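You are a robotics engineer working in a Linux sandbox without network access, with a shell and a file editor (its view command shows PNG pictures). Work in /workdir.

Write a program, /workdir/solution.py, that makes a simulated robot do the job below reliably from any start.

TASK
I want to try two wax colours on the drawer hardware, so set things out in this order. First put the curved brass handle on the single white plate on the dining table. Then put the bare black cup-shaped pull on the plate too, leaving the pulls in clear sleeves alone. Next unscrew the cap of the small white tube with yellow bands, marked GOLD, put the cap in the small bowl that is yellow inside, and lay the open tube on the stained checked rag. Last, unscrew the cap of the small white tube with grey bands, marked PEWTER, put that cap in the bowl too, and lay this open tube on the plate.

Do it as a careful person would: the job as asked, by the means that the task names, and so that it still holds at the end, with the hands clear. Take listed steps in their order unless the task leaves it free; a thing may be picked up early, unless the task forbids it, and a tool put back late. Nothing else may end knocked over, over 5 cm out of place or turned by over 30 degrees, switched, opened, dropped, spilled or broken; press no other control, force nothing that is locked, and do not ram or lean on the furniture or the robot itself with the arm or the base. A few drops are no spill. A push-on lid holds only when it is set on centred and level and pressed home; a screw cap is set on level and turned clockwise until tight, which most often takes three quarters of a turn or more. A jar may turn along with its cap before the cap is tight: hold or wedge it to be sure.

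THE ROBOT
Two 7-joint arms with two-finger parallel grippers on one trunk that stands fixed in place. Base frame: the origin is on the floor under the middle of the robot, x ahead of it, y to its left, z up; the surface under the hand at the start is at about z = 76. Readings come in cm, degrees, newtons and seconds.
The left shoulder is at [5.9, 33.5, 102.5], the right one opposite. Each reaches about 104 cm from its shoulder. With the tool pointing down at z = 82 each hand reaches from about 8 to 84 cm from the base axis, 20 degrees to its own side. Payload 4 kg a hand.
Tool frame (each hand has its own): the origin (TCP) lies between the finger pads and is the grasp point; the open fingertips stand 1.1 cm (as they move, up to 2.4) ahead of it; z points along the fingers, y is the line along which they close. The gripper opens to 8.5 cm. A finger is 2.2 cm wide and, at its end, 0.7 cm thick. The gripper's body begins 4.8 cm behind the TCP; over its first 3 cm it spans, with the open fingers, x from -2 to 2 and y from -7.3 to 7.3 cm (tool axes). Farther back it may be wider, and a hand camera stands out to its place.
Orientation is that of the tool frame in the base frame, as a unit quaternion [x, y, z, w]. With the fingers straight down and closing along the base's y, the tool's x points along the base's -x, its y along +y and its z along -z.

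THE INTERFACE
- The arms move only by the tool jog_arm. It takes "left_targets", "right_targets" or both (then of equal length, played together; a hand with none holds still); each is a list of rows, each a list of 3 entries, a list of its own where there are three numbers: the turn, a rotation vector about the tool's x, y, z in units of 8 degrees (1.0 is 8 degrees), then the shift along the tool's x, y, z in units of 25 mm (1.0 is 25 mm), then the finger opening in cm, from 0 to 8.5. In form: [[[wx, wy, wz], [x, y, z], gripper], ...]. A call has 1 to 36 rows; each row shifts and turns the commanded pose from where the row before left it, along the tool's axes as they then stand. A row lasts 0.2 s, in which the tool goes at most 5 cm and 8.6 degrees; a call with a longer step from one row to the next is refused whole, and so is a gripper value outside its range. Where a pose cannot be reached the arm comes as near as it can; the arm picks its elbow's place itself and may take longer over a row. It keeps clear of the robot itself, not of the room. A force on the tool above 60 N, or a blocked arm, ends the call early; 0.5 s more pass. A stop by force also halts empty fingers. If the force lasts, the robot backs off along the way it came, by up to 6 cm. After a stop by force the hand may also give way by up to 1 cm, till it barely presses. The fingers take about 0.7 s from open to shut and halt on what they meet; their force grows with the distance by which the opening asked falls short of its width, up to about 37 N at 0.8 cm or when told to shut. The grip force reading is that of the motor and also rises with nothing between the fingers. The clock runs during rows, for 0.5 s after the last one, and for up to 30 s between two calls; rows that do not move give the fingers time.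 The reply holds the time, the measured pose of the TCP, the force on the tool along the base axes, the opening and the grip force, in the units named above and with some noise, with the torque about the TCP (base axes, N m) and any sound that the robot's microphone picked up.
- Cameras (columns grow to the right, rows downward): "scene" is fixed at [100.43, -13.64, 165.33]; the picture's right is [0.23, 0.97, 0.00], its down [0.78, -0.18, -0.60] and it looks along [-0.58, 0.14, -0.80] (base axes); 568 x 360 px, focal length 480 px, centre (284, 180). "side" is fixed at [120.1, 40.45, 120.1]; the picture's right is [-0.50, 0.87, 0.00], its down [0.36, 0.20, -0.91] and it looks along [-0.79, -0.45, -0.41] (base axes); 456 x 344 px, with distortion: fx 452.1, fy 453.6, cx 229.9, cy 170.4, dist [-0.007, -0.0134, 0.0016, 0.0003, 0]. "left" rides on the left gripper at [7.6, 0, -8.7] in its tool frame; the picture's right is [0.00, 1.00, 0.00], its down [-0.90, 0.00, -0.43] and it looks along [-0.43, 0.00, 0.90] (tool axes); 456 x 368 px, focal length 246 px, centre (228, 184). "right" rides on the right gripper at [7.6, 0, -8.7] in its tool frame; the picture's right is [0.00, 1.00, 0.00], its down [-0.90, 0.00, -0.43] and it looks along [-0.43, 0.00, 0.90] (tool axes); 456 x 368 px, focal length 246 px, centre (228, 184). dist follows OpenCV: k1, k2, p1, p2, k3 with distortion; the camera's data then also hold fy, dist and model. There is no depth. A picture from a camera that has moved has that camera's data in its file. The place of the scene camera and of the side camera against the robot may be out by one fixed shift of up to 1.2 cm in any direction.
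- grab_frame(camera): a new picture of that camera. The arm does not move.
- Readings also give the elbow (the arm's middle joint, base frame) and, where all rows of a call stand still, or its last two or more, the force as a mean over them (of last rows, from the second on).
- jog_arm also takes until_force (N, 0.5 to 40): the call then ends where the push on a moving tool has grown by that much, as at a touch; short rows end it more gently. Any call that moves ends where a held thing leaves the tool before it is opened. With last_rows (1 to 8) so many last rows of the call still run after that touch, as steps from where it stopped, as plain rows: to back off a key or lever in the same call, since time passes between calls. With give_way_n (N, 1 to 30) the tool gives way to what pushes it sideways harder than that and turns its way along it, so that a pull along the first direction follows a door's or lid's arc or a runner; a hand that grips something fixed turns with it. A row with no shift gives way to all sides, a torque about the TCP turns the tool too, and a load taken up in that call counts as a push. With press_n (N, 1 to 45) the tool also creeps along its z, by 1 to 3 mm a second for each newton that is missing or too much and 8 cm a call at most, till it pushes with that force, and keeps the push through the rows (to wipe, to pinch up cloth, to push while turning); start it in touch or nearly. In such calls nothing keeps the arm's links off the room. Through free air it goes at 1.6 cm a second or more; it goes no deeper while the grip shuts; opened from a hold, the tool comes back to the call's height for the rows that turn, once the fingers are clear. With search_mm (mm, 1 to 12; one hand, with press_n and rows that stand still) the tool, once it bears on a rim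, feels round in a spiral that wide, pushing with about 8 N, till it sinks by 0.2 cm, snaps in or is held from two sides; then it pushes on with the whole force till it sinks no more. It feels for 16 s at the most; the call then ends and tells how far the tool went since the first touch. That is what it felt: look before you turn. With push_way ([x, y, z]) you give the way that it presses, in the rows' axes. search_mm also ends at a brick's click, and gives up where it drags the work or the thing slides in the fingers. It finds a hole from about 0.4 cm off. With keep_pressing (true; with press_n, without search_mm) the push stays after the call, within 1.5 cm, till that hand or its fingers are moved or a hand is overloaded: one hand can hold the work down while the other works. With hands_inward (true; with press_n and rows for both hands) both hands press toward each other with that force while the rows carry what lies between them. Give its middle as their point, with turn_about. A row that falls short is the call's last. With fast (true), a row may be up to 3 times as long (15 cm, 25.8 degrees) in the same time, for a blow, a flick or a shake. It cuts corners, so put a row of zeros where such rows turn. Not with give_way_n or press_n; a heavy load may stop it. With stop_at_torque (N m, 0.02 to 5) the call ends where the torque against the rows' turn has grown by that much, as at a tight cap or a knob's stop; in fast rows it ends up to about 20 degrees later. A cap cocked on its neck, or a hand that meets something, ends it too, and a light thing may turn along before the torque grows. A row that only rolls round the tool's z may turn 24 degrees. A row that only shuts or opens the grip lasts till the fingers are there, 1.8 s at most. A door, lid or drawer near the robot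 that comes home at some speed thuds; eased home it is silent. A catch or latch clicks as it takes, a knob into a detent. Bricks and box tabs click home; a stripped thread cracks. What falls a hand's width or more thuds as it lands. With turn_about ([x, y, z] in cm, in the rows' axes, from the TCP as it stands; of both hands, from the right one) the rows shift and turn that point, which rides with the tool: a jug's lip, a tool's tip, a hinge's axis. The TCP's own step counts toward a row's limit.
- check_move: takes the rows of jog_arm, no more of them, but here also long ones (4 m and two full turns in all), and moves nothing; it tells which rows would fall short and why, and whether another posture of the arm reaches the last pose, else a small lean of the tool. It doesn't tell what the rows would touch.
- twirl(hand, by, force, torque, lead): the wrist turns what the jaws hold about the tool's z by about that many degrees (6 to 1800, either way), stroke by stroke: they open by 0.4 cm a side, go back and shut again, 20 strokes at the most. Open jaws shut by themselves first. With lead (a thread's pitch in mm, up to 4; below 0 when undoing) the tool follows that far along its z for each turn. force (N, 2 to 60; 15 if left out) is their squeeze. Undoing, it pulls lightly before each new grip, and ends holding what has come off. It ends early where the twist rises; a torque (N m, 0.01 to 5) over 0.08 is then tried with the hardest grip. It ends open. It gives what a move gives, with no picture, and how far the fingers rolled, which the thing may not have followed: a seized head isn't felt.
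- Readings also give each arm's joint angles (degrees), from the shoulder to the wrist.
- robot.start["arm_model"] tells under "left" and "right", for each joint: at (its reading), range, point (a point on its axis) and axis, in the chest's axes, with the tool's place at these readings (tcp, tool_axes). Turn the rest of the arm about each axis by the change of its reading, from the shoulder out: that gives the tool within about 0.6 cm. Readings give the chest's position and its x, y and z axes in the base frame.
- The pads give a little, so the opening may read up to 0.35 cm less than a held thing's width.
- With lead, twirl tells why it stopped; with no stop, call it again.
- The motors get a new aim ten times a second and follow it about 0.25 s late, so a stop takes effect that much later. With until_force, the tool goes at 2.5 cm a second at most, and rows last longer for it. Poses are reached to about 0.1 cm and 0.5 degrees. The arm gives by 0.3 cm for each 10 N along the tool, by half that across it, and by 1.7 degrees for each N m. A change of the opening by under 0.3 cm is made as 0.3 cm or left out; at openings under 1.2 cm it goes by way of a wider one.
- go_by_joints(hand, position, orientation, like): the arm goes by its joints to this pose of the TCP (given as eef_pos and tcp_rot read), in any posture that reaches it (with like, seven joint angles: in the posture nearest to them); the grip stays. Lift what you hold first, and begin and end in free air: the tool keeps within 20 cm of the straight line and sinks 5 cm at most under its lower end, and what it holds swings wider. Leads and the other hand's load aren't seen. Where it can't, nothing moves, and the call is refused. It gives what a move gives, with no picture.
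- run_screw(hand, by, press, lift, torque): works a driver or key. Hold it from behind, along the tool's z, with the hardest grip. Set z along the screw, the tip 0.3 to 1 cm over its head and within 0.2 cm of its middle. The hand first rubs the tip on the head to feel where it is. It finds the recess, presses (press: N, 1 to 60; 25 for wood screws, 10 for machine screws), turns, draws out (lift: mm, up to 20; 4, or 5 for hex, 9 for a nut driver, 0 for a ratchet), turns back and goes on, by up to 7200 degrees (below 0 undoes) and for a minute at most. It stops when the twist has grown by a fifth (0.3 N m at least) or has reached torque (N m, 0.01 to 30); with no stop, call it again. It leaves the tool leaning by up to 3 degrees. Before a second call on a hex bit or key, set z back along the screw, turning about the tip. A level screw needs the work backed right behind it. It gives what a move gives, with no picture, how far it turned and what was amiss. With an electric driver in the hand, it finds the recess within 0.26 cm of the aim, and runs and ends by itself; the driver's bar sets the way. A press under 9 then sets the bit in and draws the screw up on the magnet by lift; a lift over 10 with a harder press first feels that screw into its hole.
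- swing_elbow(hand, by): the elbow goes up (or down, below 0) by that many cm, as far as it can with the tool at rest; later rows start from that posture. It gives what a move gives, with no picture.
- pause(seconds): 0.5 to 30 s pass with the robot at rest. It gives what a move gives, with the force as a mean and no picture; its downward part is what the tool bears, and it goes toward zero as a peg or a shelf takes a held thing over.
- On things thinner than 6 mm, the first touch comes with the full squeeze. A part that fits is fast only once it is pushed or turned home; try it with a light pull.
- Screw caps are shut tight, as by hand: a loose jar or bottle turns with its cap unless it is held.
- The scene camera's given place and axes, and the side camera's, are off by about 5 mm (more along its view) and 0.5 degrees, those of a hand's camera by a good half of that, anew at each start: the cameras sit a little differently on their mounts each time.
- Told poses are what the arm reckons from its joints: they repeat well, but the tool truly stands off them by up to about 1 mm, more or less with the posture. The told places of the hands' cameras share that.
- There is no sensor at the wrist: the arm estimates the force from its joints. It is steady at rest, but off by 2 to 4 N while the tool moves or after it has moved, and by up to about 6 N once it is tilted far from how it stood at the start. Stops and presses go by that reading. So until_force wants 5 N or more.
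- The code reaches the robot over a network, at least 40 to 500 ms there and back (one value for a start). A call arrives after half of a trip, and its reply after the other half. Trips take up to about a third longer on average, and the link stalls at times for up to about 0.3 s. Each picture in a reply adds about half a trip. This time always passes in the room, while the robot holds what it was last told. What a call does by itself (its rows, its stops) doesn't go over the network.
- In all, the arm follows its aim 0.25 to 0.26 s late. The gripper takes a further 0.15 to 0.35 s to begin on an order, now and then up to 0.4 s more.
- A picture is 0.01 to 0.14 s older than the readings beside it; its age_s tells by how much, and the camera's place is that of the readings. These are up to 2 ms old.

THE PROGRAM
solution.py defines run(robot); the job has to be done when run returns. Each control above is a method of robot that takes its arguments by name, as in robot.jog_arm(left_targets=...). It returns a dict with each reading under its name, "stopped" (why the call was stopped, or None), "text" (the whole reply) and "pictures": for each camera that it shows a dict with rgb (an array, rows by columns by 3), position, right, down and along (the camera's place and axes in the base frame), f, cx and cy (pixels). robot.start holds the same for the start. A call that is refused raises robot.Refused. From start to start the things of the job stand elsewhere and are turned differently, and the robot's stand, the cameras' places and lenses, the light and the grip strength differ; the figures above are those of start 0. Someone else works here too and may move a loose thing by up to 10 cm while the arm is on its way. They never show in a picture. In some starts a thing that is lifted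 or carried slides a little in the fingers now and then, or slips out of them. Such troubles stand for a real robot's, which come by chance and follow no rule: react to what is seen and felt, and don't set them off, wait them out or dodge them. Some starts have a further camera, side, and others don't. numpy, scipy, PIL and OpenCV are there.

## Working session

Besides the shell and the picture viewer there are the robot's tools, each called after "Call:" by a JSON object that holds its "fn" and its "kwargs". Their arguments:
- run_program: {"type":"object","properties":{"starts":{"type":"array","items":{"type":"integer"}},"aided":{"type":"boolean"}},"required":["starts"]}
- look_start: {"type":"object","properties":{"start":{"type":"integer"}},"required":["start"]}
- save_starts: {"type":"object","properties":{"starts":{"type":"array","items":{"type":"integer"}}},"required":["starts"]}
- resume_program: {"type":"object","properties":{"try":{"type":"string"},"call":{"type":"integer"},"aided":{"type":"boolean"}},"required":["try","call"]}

Start 0 reads:
clock: 0.0
left_eef_pos: [48.87, 23.64, 101.37]
left_tcp_rot: [0.0, 1.0, 0.0, -0.001]
left_ft_force: [0.0, 0.0, 0.0]
left_moment: [0.0, 0.0, 0.0]
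left_finger_gap: 8.53
left_grip_force: 0.1
left_joint angles: [-8.9, 22.5, -30.5, 87.8, 11.7, 73.0, 156.8]
left_elbow: [21.49, 36.11, 141.5]
right_eef_pos: [51.44, -17.71, 103.22]
right_tcp_rot: [0.001, 1.0, 0.0, 0.0]
right_ft_force: [0.0, 0.0, 0.0]
right_moment: [0.0, 0.0, 0.0]
right_finger_gap: 8.53
right_grip_force: 0.1
right_joint angles: [-7.5, 30.4, -44.2, 77.0, 21.0, 80.8, 143.9]
right_elbow: [26.7, -36.49, 139.0]
chest position: [0.01, 0.01, 102.47]
chest axes: [[1.0, -0.0002, 0.0], [0.0002, 1.0, 0.0], [0.0, 0.0, 1.0]]
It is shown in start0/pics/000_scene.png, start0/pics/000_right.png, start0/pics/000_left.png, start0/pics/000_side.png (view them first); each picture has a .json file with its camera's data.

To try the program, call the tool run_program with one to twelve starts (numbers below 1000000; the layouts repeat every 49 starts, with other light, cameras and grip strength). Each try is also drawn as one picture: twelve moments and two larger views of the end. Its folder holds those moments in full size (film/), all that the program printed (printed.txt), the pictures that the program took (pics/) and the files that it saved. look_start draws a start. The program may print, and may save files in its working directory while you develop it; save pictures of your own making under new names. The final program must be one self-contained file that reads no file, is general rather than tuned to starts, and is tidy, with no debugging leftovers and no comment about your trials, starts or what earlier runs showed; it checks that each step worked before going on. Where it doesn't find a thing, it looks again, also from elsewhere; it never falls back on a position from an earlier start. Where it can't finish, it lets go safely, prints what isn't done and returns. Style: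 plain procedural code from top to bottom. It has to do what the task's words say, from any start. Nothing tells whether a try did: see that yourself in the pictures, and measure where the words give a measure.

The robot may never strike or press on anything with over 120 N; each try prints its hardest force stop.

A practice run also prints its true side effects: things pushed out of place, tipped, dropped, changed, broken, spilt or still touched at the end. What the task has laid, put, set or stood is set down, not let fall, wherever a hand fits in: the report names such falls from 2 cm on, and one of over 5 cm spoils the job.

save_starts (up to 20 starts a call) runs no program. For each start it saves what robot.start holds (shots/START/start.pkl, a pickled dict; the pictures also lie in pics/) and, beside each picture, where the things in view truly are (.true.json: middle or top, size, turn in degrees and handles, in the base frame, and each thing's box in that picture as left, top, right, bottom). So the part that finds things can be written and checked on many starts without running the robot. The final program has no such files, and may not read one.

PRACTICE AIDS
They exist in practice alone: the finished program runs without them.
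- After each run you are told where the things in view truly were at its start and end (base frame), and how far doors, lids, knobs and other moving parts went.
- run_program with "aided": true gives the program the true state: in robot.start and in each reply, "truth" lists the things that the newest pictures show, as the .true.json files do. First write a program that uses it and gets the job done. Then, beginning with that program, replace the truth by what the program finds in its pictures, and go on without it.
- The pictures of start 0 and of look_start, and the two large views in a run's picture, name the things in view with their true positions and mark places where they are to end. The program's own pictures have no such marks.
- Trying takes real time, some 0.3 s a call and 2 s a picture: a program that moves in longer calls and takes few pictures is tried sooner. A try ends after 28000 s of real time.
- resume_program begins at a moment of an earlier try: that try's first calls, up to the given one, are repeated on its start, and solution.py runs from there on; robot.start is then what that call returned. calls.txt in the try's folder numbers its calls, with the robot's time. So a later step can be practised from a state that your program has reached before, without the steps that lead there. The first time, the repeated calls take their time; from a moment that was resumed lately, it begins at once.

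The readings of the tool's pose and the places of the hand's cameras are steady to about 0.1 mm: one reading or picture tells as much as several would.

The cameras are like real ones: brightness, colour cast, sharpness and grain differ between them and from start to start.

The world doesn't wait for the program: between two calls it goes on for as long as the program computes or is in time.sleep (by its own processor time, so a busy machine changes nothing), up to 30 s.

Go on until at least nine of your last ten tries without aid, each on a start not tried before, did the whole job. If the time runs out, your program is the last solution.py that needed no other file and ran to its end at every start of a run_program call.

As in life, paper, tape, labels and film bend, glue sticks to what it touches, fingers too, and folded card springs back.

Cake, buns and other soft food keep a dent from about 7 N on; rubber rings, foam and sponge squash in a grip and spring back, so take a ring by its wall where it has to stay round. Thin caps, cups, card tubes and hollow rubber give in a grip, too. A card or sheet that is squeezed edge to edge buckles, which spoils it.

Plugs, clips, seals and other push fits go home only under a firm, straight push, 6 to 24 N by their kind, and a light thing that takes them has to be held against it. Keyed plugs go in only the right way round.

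```bash
cd /workdir; ls -laR . | head -50; for f in start0/pics/*.json; do echo $f; cat $f; echo; done; nproc; free -g; python3 -V
```

```text
.:
total 16
drwxr-xr-x  4 agent agent 4096 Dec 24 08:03 .
drwxr-xr-x 22 root  root  4096 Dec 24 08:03 ..
drwxr-xr-x  2 agent agent 4096 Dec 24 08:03 pics
drwxr-xr-x  3 agent agent 4096 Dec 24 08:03 start0

./pics:
total 8
drwxr-xr-x 2 agent agent 4096 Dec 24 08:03 .
drwxr-xr-x 4 agent agent 4096 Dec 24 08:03 ..

./start0:
total 12
drwxr-xr-x 3 agent agent 4096 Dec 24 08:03 .
drwxr-xr-x 4 agent agent 4096 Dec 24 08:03 ..
drwxr-xr-x 2 agent agent 4096 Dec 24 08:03 pics

./start0/pics:
total 1084
drwxr-xr-x 2 agent agent   4096 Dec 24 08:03 .
drwxr-xr-x 3 agent agent   4096 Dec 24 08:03 ..
-rw-r--r-- 1 agent agent    190 Jan  1  1970 000_left.json
-rw-r--r-- 1 agent agent 269002 Jan  1  1970 000_left.png
-rw-r--r-- 1 agent agent    194 Jan  1  1970 000_right.json
-rw-r--r-- 1 agent agent 239559 Jan  1  1970 000_right.png
-rw-r--r-- 1 agent agent    194 Jan  1  1970 000_scene.json
-rw-r--r-- 1 agent agent 347067 Jan  1  1970 000_scene.png
-rw-r--r-- 1 agent agent    273 Jan  1  1970 000_side.json
-rw-r--r-- 1 agent agent 224180 Jan  1  1970 000_side.png
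start0/pics/000_left.json
{"position": [41.16, 23.64, 109.96], "right": [-0.0007, 1.0, 0.0014], "down": [0.9033, 0.0, 0.4289], "along": [0.4289, 0.0016, -0.9033], "f": 245.6, "cx": 228.0, "cy": 184.0, "age_s": 0.038}
start0/pics/000_right.json
{"position": [43.76, -17.76, 111.8], "right": [0.0014, 1.0, -0.0006], "down": [0.9026, -0.001, 0.4306], "along": [0.4306, -0.0011, -0.9026], "f": 245.6, "cx": 228.0, "cy": 184.0, "age_s": 0.023}
start0/pics/000_scene.json
{"position": [100.43, -13.64, 165.33], "right": [0.23, 0.9732, 0.0], "down": [0.7805, -0.1845, -0.5973], "along": [-0.5812, 0.1374, -0.802], "f": 479.6, "cx": 284.0, "cy": 180.0, "age_s": 0.093}
start0/pics/000_side.json
{"position": [120.1, 40.45, 120.1], "right": [-0.4963, 0.8681, 0.0], "down": [0.3564, 0.2038, -0.9118], "along": [-0.7916, -0.4526, -0.4105], "f": 452.1, "cx": 229.9, "cy": 170.4, "fy": 453.6, "dist": [-0.007, -0.0134, 0.0016, 0.0003, 0], "model": "radial", "age_s": 0.066}
2
               total        used        free      shared  buff/cache   available
Mem:               3           0           3           0           0           3
Swap:              0           0           0
Python 3.13.15
```

View /workdir/start0/pics/000_scene.png

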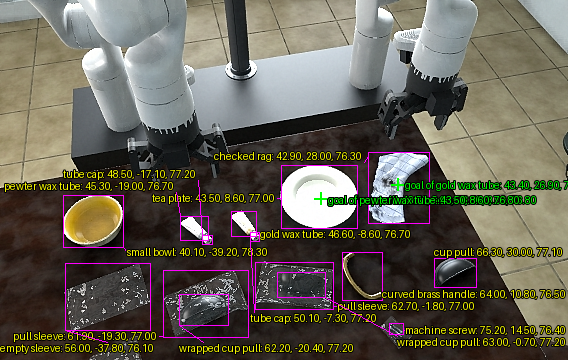

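View /workdir/start0/pics/000_right.png

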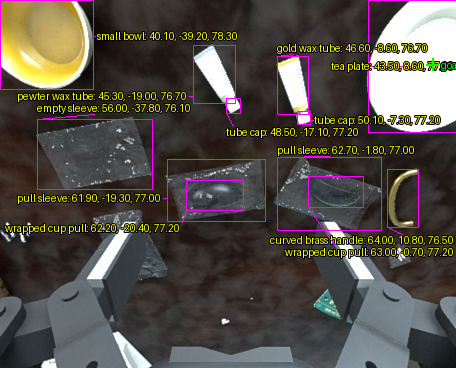

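View /workdir/start0/pics/000_left.png

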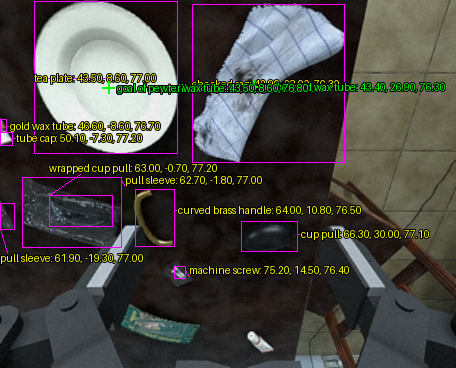

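View /workdir/start0/pics/000_side.png

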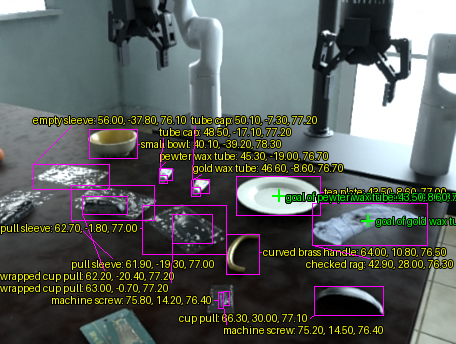

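Call:
{"fn": "save_starts", "kwargs": {"starts": [0,1,2,3,4,5,6,7,8,9,10,11,12,13,14,15,16,17,18,19]}}

```text
shots/0: start.pkl, pics/000_scene.true.json, pics/000_right.true.json, pics/000_left.true.json, pics/000_side.true.json
shots/1: start.pkl, pics/000_scene.true.json, pics/000_right.true.json, pics/000_left.true.json, pics/000_side.true.json
shots/2: start.pkl, pics/000_scene.true.json, pics/000_right.true.json, pics/000_left.true.json, pics/000_side.true.json
shots/3: start.pkl, pics/000_scene.true.json, pics/000_right.true.json, pics/000_left.true.json, pics/000_side.true.json
shots/4: start.pkl, pics/000_scene.true.json, pics/000_right.true.json, pics/000_left.true.json, pics/000_side.true.json
shots/5: start.pkl, pics/000_scene.true.json, pics/000_right.true.json, pics/000_left.true.json, pics/000_side.true.json
shots/6: start.pkl, pics/000_scene.true.json, pics/000_right.true.json, pics/000_left.true.json, pics/000_side.true.json
shots/7: start.pkl, pics/000_scene.true.json, pics/000_right.true.json, pics/000_left.true.json, pics/000_side.true.json
shots/8: start.pkl, pics/000_scene.true.json, pics/000_right.true.json, pics/000_left.true.json, pics/000_side.true.json
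shots/9: start.pkl, pics/000_scene.true.json, pics/000_right.true.json, pics/000_left.true.json, pics/000_side.true.json
shots/10: start.pkl, pics/000_scene.true.json, pics/000_right.true.json, pics/000_left.true.json, pics/000_side.true.json
shots/11: start.pkl, pics/000_scene.true.json, pics/000_right.true.json, pics/000_left.true.json, pics/000_side.true.json
shots/12: start.pkl, pics/000_scene.true.json, pics/000_right.true.json, pics/000_left.true.json, pics/000_side.true.json
shots/13: start.pkl, pics/000_scene.true.json, pics/000_right.true.json, pics/000_left.true.json, pics/000_side.true.json
shots/14: start.pkl, pics/000_scene.true.json, pics/000_right.true.json, pics/000_left.true.json, pics/000_side.true.json
shots/15: start.pkl, pics/000_scene.true.json, pics/000_right.true.json, pics/000_left.true.json, pics/000_side.true.json
shots/16: start.pkl, pics/000_scene.true.json, pics/000_right.true.json, pics/000_left.true.json, pics/000_side.true.json
shots/17: start.pkl, pics/000_scene.true.json, pics/000_right.true.json, pics/000_left.true.json, pics/000_side.true.json
shots/18: start.pkl, pics/000_scene.true.json, pics/000_right.true.json, pics/000_left.true.json, pics/000_side.true.json
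shots/19: start.pkl, pics/000_scene.true.json, pics/000_right.true.json, pics/000_left.true.json, pics/000_side.true.json
```

```bash
cd /workdir; ls -R shots/0; for c in scene left right; do python3 -c "
import json
d=json.load(open('shots/0/pics/000_$c.true.json'))
print(type(d))
for x in (d if isinstance(d,list) else d.items()): print(x)
"; done; python3 -c "
import pickle
d=pickle.load(open('shots/0/start.pkl','rb'))
for k,v in d.items():
    if k=='pictures':
        for c,p in v.items(): print(c,{a:(b if a!='rgb' else (b.shape,b.dtype)) for a,b in p.items()})
    else: print(k,repr(v))
"; pip list 2>/dev/null; which gcc g++ cc clang
```

```text
shots/0:
pics
start.pkl

shots/0/pics:
000_left.json
000_left.png
000_left.true.json
000_right.json
000_right.png
000_right.true.json
000_scene.json
000_scene.png
000_scene.true.json
000_side.json
000_side.png
000_side.true.json
<class 'dict'>
('time_s', 0.0)
('things', [{'name': 'curved brass handle', 'centre': [64.0, 10.8, 76.5], 'size': [11.1, 4.3, 1.4], 'yaw': -166.0, 'tilt': 0, 'foot_top_z': [75.8, 77.2], 'box': [342, 252, 382, 300]}, {'name': 'tea plate', 'centre': [43.5, 8.6, 77.0], 'size': [17.0, 17.0, 2.0], 'yaw': 6.0, 'tilt': 0, 'foot_top_z': [76.0, 78.0], 'box': [281, 165, 357, 228]}, {'name': 'cup pull', 'centre': [66.3, 30.0, 77.1], 'size': [9.6, 4.0, 2.3], 'yaw': 103.0, 'tilt': 0, 'foot_top_z': [76.0, 78.3], 'box': [434, 258, 476, 287]}, {'name': 'gold wax tube', 'centre': [46.6, -8.6, 76.7], 'size': [2.8, 1.9, 7.8], 'yaw': 110.0, 'tilt': 83, 'foot_top_z': [75.1, 78.3], 'box': [231, 211, 256, 236]}, {'name': 'small bowl', 'centre': [40.1, -39.2, 78.3], 'size': [12.0, 11.7, 4.6], 'yaw': -133.0, 'tilt': 0, 'foot_top_z': [76.0, 80.6], 'box': [63, 195, 123, 247]}, {'name': 'checked rag', 'centre': [42.9, 28.0, 76.3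], 'corners': [[53.7, 24.9, 76.6], [38.9, 36.8, 76.9], [34.9, 27.9, 76.1], [48.8, 18.4, 76.1]], 'top_z': 77.2, 'own_corners': [[37.8, 36.7, 76.8], [35.5, 26.0, 76.3], [52.8, 20.3, 76.1], [53.7, 24.9, 76.6]], 'lies_open': 1.0, 'box': [368, 152, 429, 223]}, {'name': 'pewter wax tube', 'centre': [45.3, -19.0, 76.7], 'size': [2.8, 1.9, 7.8], 'yaw': 120.0, 'tilt': 83, 'foot_top_z': [75.1, 78.3], 'box': [180, 216, 208, 240]}, {'name': 'tube cap', 'centre': [48.5, -17.1, 77.2], 'size': [1.5, 1.5, 1.4], 'yaw': 120.0, 'tilt': 83, 'foot_top_z': [76.2, 78.1], 'box': [202, 235, 212, 244]}, {'name': 'tube cap', 'centre': [50.1, -7.3, 77.2], 'size': [1.5, 1.5, 1.4], 'yaw': 110.0, 'tilt': 83, 'foot_top_z': [76.2, 78.1], 'box': [250, 232, 259, 241]}, {'name': 'pull sleeve', 'centre': [61.9, -19.3, 77.0], 'corners': [[67.3, -25.7, 77.0], [65.4, -11.6, 76.8], [56.2, -12.8, 76.4], [59.2, -27.1, 77.0]], 'top_z': 78.4, 'own_corners': [[65.4, -11.6, 76.8], [56.2, -12.8, 76.4], [59.2, -27.1, 77.0], [67.3, -25.7, 77.0]], 'lies_open': 0.92, 'box': [163, 270, 248, 337]}, {'name': 'wrapped cup pull', 'centre': [62.2, -20.4, 77.2], 'size': [9.6, 4.0, 2.3], 'yaw': 100.0, 'tilt': 0, 'foot_top_z': [76.0, 78.3], 'box': [179, 294, 228, 325]}, {'name': 'pull sleeve', 'centre': [62.7, -1.8, 77.0], 'corners': [[69.0, 3.6, 77.0], [61.2, 6.4, 77.0], [55.8, -6.7, 76.9], [64.4, -10.3, 76.4]], 'top_z': 78.4, 'own_corners': [[55.8, -6.7, 76.9], [64.4, -10.3, 76.4], [69.0, 3.6, 77.0], [61.2, 6.4, 77.0]], 'lies_open': 0.93, 'box': [255, 262, 333, 309]}, {'name': 'wrapped cup pull', 'centre': [63.0, -0.7, 77.2], 'size': [9.6, 4.0, 2.3], 'yaw': -110.0, 'tilt': 0, 'foot_top_z': [76.0, 78.3], 'box': [277, 272, 325, 297]}, {'name': 'empty sleeve', 'centre': [56.0, -37.8, 76.1], 'corners': [[61.9, -44.5, 76.3], [59.2, -29.8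, 76.1], [50.2, -31.4, 76.3], [52.7, -46.2, 76.2]], 'top_z': 76.6, 'own_corners': [[52.7, -46.2, 76.2], [61.9, -44.5, 76.3], [59.2, -29.8, 76.1], [50.2, -31.4, 76.3]], 'lies_open': 1.0, 'box': [65, 263, 150, 330]}, {'name': 'machine screw', 'centre': [75.2, 14.5, 76.4], 'size': [2.8, 0.8, 0.8], 'yaw': 37.0, 'tilt': 23, 'foot_top_z': [75.8, 76.9], 'box': [389, 323, 403, 334]}, {'name': 'machine screw', 'centre': [75.8, 14.2, 76.4], 'size': [2.8, 0.8, 0.8], 'yaw': -142.0, 'tilt': 1, 'foot_top_z': [76.0, 76.8]}])
<class 'dict'>
('time_s', 0.0)
('things', [{'name': 'curved brass handle', 'centre': [64.0, 10.8, 76.5], 'size': [11.1, 4.3, 1.4], 'yaw': -166.0, 'tilt': 0, 'foot_top_z': [75.8, 77.2], 'box': [135, 189, 174, 246]}, {'name': 'tea plate', 'centre': [43.5, 8.6, 77.0], 'size': [17.0, 17.0, 2.0], 'yaw': 6.0, 'tilt': 0, 'foot_top_z': [76.0, 78.0], 'box': [34, 1, 177, 153]}, {'name': 'cup pull', 'centre': [66.3, 30.0, 77.1], 'size': [9.6, 4.0, 2.3], 'yaw': 103.0, 'tilt': 0, 'foot_top_z': [76.0, 78.3], 'box': [241, 221, 297, 251]}, {'name': 'gold wax tube', 'centre': [46.6, -8.6, 76.7], 'size': [2.8, 1.9, 7.8], 'yaw': 110.0, 'tilt': 83, 'foot_top_z': [75.1, 78.3], 'box': [0, 119, 6, 132]}, {'name': 'small bowl', 'centre': [40.1, -39.2, 78.3], 'size': [12.0, 11.7, 4.6], 'yaw': -133.0, 'tilt': 0, 'foot_top_z': [76.0, 80.6]}, {'name': 'checked rag', 'centre': [42.9, 28.0, 76.3], 'corners': [[53.7, 24.9, 76.6], [38.9, 36.8, 76.9], [34.9, 27.9, 76.1], [48.8, 18.4, 76.1]], 'top_z': 77.2, 'own_corners': [[37.8, 36.7, 76.8], [35.5, 26.0, 76.3], [52.8, 20.3, 76.1], [53.7, 24.9, 76.6]], 'lies_open': 1.0, 'box': [192, 4, 344, 162]}, {'name': 'pewter wax tube', 'centre': [45.3, -19.0, 76.7], 'size': [2.8, 1.9, 7.8], 'yaw': 120.0, 'tilt': 83, 'foot_top_z': [75.1, 78.3]}, {'name': 'tube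 cap', 'centre': [48.5, -17.1, 77.2], 'size': [1.5, 1.5, 1.4], 'yaw': 120.0, 'tilt': 83, 'foot_top_z': [76.2, 78.1]}, {'name': 'tube cap', 'centre': [50.1, -7.3, 77.2], 'size': [1.5, 1.5, 1.4], 'yaw': 110.0, 'tilt': 83, 'foot_top_z': [76.2, 78.1], 'box': [0, 132, 12, 145]}, {'name': 'pull sleeve', 'centre': [61.9, -19.3, 77.0], 'corners': [[67.3, -25.7, 77.0], [65.4, -11.6, 76.8], [56.2, -12.8, 76.4], [59.2, -27.1, 77.0]], 'top_z': 78.4, 'own_corners': [[65.4, -11.6, 76.8], [56.2, -12.8, 76.4], [59.2, -27.1, 77.0], [67.3, -25.7, 77.0]], 'lies_open': 0.92, 'box': [0, 203, 14, 229]}, {'name': 'wrapped cup pull', 'centre': [62.2, -20.4, 77.2], 'size': [9.6, 4.0, 2.3], 'yaw': 100.0, 'tilt': 0, 'foot_top_z': [76.0, 78.3]}, {'name': 'pull sleeve', 'centre': [62.7, -1.8, 77.0], 'corners': [[69.0, 3.6, 77.0], [61.2, 6.4, 77.0], [55.8, -6.7, 76.9], [64.4, -10.3, 76.4]], 'top_z': 78.4, 'own_corners': [[55.8, -6.7, 76.9], [64.4, -10.3, 76.4], [69.0, 3.6, 77.0], [61.2, 6.4, 77.0]], 'lies_open': 0.93, 'box': [22, 177, 121, 247]}, {'name': 'wrapped cup pull', 'centre': [63.0, -0.7, 77.2], 'size': [9.6, 4.0, 2.3], 'yaw': -110.0, 'tilt': 0, 'foot_top_z': [76.0, 78.3], 'box': [49, 195, 112, 226]}, {'name': 'empty sleeve', 'centre': [56.0, -37.8, 76.1], 'corners': [[61.9, -44.5, 76.3], [59.2, -29.8, 76.1], [50.2, -31.4, 76.3], [52.7, -46.2, 76.2]], 'top_z': 76.6, 'own_corners': [[52.7, -46.2, 76.2], [61.9, -44.5, 76.3], [59.2, -29.8, 76.1], [50.2, -31.4, 76.3]], 'lies_open': 1.0}, {'name': 'machine screw', 'centre': [75.2, 14.5, 76.4], 'size': [2.8, 0.8, 0.8], 'yaw': 37.0, 'tilt': 23, 'foot_top_z': [75.8, 76.9], 'box': [174, 266, 185, 278]}, {'name': 'machine screw', 'centre': [75.8, 14.2, 76.4], 'size': [2.8, 0.8, 0.8], 'yaw': -142.0, 'tilt': 1, 'foot_top_z': [76.0, 76.8]}])
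<class 'dict'>
('time_s', 0.0)
('things', [{'name': 'curved brass handle', 'centre': [64.0, 10.8, 76.5], 'size': [11.1, 4.3, 1.4], 'yaw': -166.0, 'tilt': 0, 'foot_top_z': [75.8, 77.2], 'box': [387, 169, 418, 227]}, {'name': 'tea plate', 'centre': [43.5, 8.6, 77.0], 'size': [17.0, 17.0, 2.0], 'yaw': 6.0, 'tilt': 0, 'foot_top_z': [76.0, 78.0], 'box': [368, 0, 456, 132]}, {'name': 'cup pull', 'centre': [66.3, 30.0, 77.1], 'size': [9.6, 4.0, 2.3], 'yaw': 103.0, 'tilt': 0, 'foot_top_z': [76.0, 78.3]}, {'name': 'gold wax tube', 'centre': [46.6, -8.6, 76.7], 'size': [2.8, 1.9, 7.8], 'yaw': 110.0, 'tilt': 83, 'foot_top_z': [75.1, 78.3], 'box': [277, 56, 308, 114]}, {'name': 'small bowl', 'centre': [40.1, -39.2, 78.3], 'size': [12.0, 11.7, 4.6], 'yaw': -133.0, 'tilt': 0, 'foot_top_z': [76.0, 80.6], 'box': [0, 0, 93, 89]}, {'name': 'checked rag', 'centre': [42.9, 28.0, 76.3], 'corners': [[53.7, 24.9, 76.6], [38.9, 36.8, 76.9], [34.9, 27.9, 76.1], [48.8, 18.4, 76.1]], 'top_z': 77.2, 'own_corners': [[37.8, 36.7, 76.8], [35.5, 26.0, 76.3], [52.8, 20.3, 76.1], [53.7, 24.9, 76.6]], 'lies_open': 1.0}, {'name': 'pewter wax tube', 'centre': [45.3, -19.0, 76.7], 'size': [2.8, 1.9, 7.8], 'yaw': 120.0, 'tilt': 83, 'foot_top_z': [75.1, 78.3], 'box': [193, 45, 235, 103]}, {'name': 'tube cap', 'centre': [48.5, -17.1, 77.2], 'size': [1.5, 1.5, 1.4], 'yaw': 120.0, 'tilt': 83, 'foot_top_z': [76.2, 78.1], 'box': [226, 98, 240, 113]}, {'name': 'tube cap', 'centre': [50.1, -7.3, 77.2], 'size': [1.5, 1.5, 1.4], 'yaw': 110.0, 'tilt': 83, 'foot_top_z': [76.2, 78.1], 'box': [297, 111, 310, 124]}, {'name': 'pull sleeve', 'centre': [61.9, -19.3, 77.0], 'corners': [[67.3, -25.7, 77.0], [65.4, -11.6, 76.8], [56.2, -12.8, 76.4], [59.2, -27.1, 77.0]], 'top_z': 78.4, 'own_corners': [[65.4, -11.6, 76.8], [56.2,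 -12.8, 76.4], [59.2, -27.1, 77.0], [67.3, -25.7, 77.0]], 'lies_open': 0.92, 'box': [167, 159, 265, 221]}, {'name': 'wrapped cup pull', 'centre': [62.2, -20.4, 77.2], 'size': [9.6, 4.0, 2.3], 'yaw': 100.0, 'tilt': 0, 'foot_top_z': [76.0, 78.3], 'box': [186, 180, 243, 210]}, {'name': 'pull sleeve', 'centre': [62.7, -1.8, 77.0], 'corners': [[69.0, 3.6, 77.0], [61.2, 6.4, 77.0], [55.8, -6.7, 76.9], [64.4, -10.3, 76.4]], 'top_z': 78.4, 'own_corners': [[55.8, -6.7, 76.9], [64.4, -10.3, 76.4], [69.0, 3.6, 77.0], [61.2, 6.4, 77.0]], 'lies_open': 0.93, 'box': [277, 157, 381, 230]}, {'name': 'wrapped cup pull', 'centre': [63.0, -0.7, 77.2], 'size': [9.6, 4.0, 2.3], 'yaw': -110.0, 'tilt': 0, 'foot_top_z': [76.0, 78.3], 'box': [308, 176, 363, 207]}, {'name': 'empty sleeve', 'centre': [56.0, -37.8, 76.1], 'corners': [[61.9, -44.5, 76.3], [59.2, -29.8, 76.1], [50.2, -31.4, 76.3], [52.7, -46.2, 76.2]], 'top_z': 76.6, 'own_corners': [[52.7, -46.2, 76.2], [61.9, -44.5, 76.3], [59.2, -29.8, 76.1], [50.2, -31.4, 76.3]], 'lies_open': 1.0, 'box': [37, 119, 152, 189]}, {'name': 'machine screw', 'centre': [75.2, 14.5, 76.4], 'size': [2.8, 0.8, 0.8], 'yaw': 37.0, 'tilt': 23, 'foot_top_z': [75.8, 76.9]}, {'name': 'machine screw', 'centre': [75.8, 14.2, 76.4], 'size': [2.8, 0.8, 0.8], 'yaw': -142.0, 'tilt': 1, 'foot_top_z': [76.0, 76.8]}])
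stopped None
text 'clock: 0.0\nleft_eef_pos: [48.87, 23.64, 101.37]\nleft_tcp_rot: [0.0, 1.0, 0.0, -0.001]\nleft_ft_force: [0.0, 0.0, 0.0]\nleft_moment: [0.0, 0.0, 0.0]\nleft_finger_gap: 8.53\nleft_grip_force: 0.1\nleft_joint angles: [-8.9, 22.5, -30.5, 87.8, 11.7, 73.0, 156.8]\nleft_elbow: [21.49, 36.11, 141.5]\nright_eef_pos: [51.44, -17.71, 103.22]\nright_tcp_rot: [0.001, 1.0, 0.0, 0.0]\nright_ft_force: [0.0, 0.0, 0.0]\nright_moment: [0.0, 0.0, 0.0]\nright_finger_gap: 8.53\nright_grip_force: 0.1\nright_joint angles: [-7.5, 30.4, -44.2, 77.0, 21.0, 80.8, 143.9]\nright_elbow: [26.7, -36.49, 139.0]\nchest position: [0.01, 0.01, 102.47]\nchest axes: [[1.0, -0.0002, 0.0], [0.0002, 1.0, 0.0], [0.0, 0.0, 1.0]]'
clock 0.0
left_eef_pos [48.87, 23.64, 101.37]
left_tcp_rot [0.0, 1.0, 0.0, -0.001]
left_ft_force [0.0, 0.0, 0.0]
left_moment [0.0, 0.0, 0.0]
left_finger_gap 8.53
left_grip_force 0.1
left_joint angles [-8.9, 22.5, -30.5, 87.8, 11.7, 73.0, 156.8]
left_elbow [21.49, 36.11, 141.5]
right_eef_pos [51.44, -17.71, 103.22]
right_tcp_rot [0.001, 1.0, 0.0, 0.0]
right_ft_force [0.0, 0.0, 0.0]
right_moment [0.0, 0.0, 0.0]
right_finger_gap 8.53
right_grip_force 0.1
right_joint angles [-7.5, 30.4, -44.2, 77.0, 21.0, 80.8, 143.9]
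right_elbow [26.7, -36.49, 139.0]
chest position [0.01, 0.01, 102.47]
chest axes [[1.0, -0.0002, 0.0], [0.0002, 1.0, 0.0], [0.0, 0.0, 1.0]]
scene {'position': array([100.43, -13.64, 165.33]), 'right': array([0.23  , 0.9732, 0.    ]), 'down': array([ 0.7805, -0.1845, -0.5973]), 'along': array([-0.5812,  0.1374, -0.802 ]), 'f': 479.6, 'cx': 284.0, 'cy': 180.0, 'age_s': 0.093, 'rgb': ((360, 568, 3), dtype('uint8'))}
right {'position': array([ 43.76, -17.76, 111.8 ]), 'right': array([ 1.4e-03,  1.0e+00, -6.0e-04]), 'down': array([ 0.9026, -0.001 ,  0.4306]), 'along': array([ 0.4306, -0.0011, -0.9026]), 'f': 245.6, 'cx': 228.0, 'cy': 184.0, 'age_s': 0.023, 'rgb': ((368, 456, 3), dtype('uint8'))}
left {'position': array([ 41.16,  23.64, 109.96]), 'right': array([-7.0e-04,  1.0e+00,  1.4e-03]), 'down': array([0.9033, 0.    , 0.4289]), 'along': array([ 0.4289,  0.0016, -0.9033]), 'f': 245.6, 'cx': 228.0, 'cy': 184.0, 'age_s': 0.038, 'rgb': ((368, 456, 3), dtype('uint8'))}
side {'position': array([120.1 ,  40.45, 120.1 ]), 'right': array([-0.4963,  0.8681,  0.    ]), 'down': array([ 0.3564,  0.2038, -0.9118]), 'along': array([-0.7916, -0.4526, -0.4105]), 'f': 452.1, 'cx': 229.9, 'cy': 170.4, 'fy': 453.6, 'dist': array([-0.007 , -0.0134,  0.0016,  0.0003,  0.    ]), 'model': 'radial', 'age_s': 0.066, 'rgb': ((344, 456, 3), dtype('uint8'))}
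arm_model {'left': {'at': [-8.91, 22.52, -30.53, 87.81, 11.73, 73.01, 156.78], 'range': [[-175.0, 175.0], [-126.0, 126.0], [-175.0, 175.0], [2.0, 145.0], [-175.0, 175.0], [-117.0, 117.0], [-175.0, 175.0]], 'point': [[6.0, 33.0, -12.84], [5.92, 33.53, 0.0], [13.78, 35.41, 19.43], [21.53, 36.07, 38.99], [39.63, 27.64, 32.98], [48.93, 23.64, 29.86], [48.89, 23.64, 13.12]], 'axis': [[0.0, 0.0, -1.0], [-0.1549, 0.9879, 0.0], [0.3784, 0.0593, 0.9238], [0.3301, 0.9237, -0.1945], [0.8786, -0.376, -0.2944], [0.3934, 0.9194, -0.0002], [-0.0022, 0.0007, -1.0]], 'slides': [False, False, False, False, False, False, False], 'tcp': [48.85, 23.65, -1.09], 'tool_axes': [[-1.0, -0.001, 0.0022], [-0.001, 1.0, 0.0007], [-0.0022, 0.0007, -1.0]]}, 'right': {'at': [-7.51, 30.45, -44.24, 77.01, 21.01, 80.84, 143.91], 'range': [[-175.0, 175.0], [-126.0, 126.0], [-175.0, 175.0], [2.0, 145.0], [-175.0, 175.0], [-117.0, 117.0], [-175.0, 175.0]], 'point': [[6.0, -33.0, -12.84], [5.93, -33.53, 0.0], [16.42, -35.56, 18.14], [26.67, -36.45, 36.5], [42.99, -23.85, 33.39], [51.43, -17.69, 31.69], [51.42, -17.68, 14.95]], 'axis': [[0.0, 0.0, 1.0], [0.1307, 0.9914, 0.0], [-0.5024, 0.0662, -0.8621], [-0.5026, 0.7889, 0.3536], [-0.7984, -0.5805, 0.1601], [-0.5881, 0.8088, -0.0004], [0.0004, 0.0008, 1.0]], 'slides': [False, False, False, False, False, False, False], 'tcp': [51.41, -17.7, 0.74], 'tool_axes': [[-1.0, 0.0012, 0.0004], [0.0012, 1.0, -0.0008], [-0.0004, -0.0008, -1.0]]}}which: no gcc in (/usr/local/sbin:/usr/local/bin:/usr/sbin:/usr/bin:/sbin:/bin)
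which: no g++ in (/usr/local/sbin:/usr/local/bin:/usr/sbin:/usr/bin:/sbin:/bin)
which: no cc in (/usr/local/sbin:/usr/local/bin:/usr/sbin:/usr/bin:/sbin:/bin)
which: no clang in (/usr/local/sbin:/usr/local/bin:/usr/sbin:/usr/bin:/sbin:/bin)
```

Call:
{"fn": "save_starts", "kwargs": {"starts": [20,21,22,23,24,25,26,27,28,29,30,31,32,33,34,35,36,37,38]}}

```text
shots/20: start.pkl, pics/000_scene.true.json, pics/000_right.true.json, pics/000_left.true.json, pics/000_side.true.json
shots/21: start.pkl, pics/000_scene.true.json, pics/000_right.true.json, pics/000_left.true.json, pics/000_side.true.json
shots/22: start.pkl, pics/000_scene.true.json, pics/000_right.true.json, pics/000_left.true.json, pics/000_side.true.json
shots/23: start.pkl, pics/000_scene.true.json, pics/000_right.true.json, pics/000_left.true.json, pics/000_side.true.json
shots/24: start.pkl, pics/000_scene.true.json, pics/000_right.true.json, pics/000_left.true.json, pics/000_side.true.json
shots/25: start.pkl, pics/000_scene.true.json, pics/000_right.true.json, pics/000_left.true.json, pics/000_side.true.json
shots/26: start.pkl, pics/000_scene.true.json, pics/000_right.true.json, pics/000_left.true.json, pics/000_side.true.json
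shots/27: start.pkl, pics/000_scene.true.json, pics/000_right.true.json, pics/000_left.true.json, pics/000_side.true.json
shots/28: start.pkl, pics/000_scene.true.json, pics/000_right.true.json, pics/000_left.true.json, pics/000_side.true.json
shots/29: start.pkl, pics/000_scene.true.json, pics/000_right.true.json, pics/000_left.true.json, pics/000_side.true.json
shots/30: start.pkl, pics/000_scene.true.json, pics/000_right.true.json, pics/000_left.true.json, pics/000_side.true.json
shots/31: start.pkl, pics/000_scene.true.json, pics/000_right.true.json, pics/000_left.true.json, pics/000_side.true.json
shots/32: start.pkl, pics/000_scene.true.json, pics/000_right.true.json, pics/000_left.true.json, pics/000_side.true.json
shots/33: start.pkl, pics/000_scene.true.json, pics/000_right.true.json, pics/000_left.true.json, pics/000_side.true.json
shots/34: start.pkl, pics/000_scene.true.json, pics/000_right.true.json, pics/000_left.true.json, pics/000_side.true.json
shots/35: start.pkl, pics/000_scene.true.json, pics/000_right.true.json, pics/000_left.true.json, pics/000_side.true.json
shots/36: start.pkl, pics/000_scene.true.json, pics/000_right.true.json, pics/000_left.true.json, pics/000_side.true.json
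shots/37: start.pkl, pics/000_scene.true.json, pics/000_right.true.json, pics/000_left.true.json, pics/000_side.true.json
shots/38: start.pkl, pics/000_scene.true.json, pics/000_right.true.json, pics/000_left.true.json, pics/000_side.true.json
```

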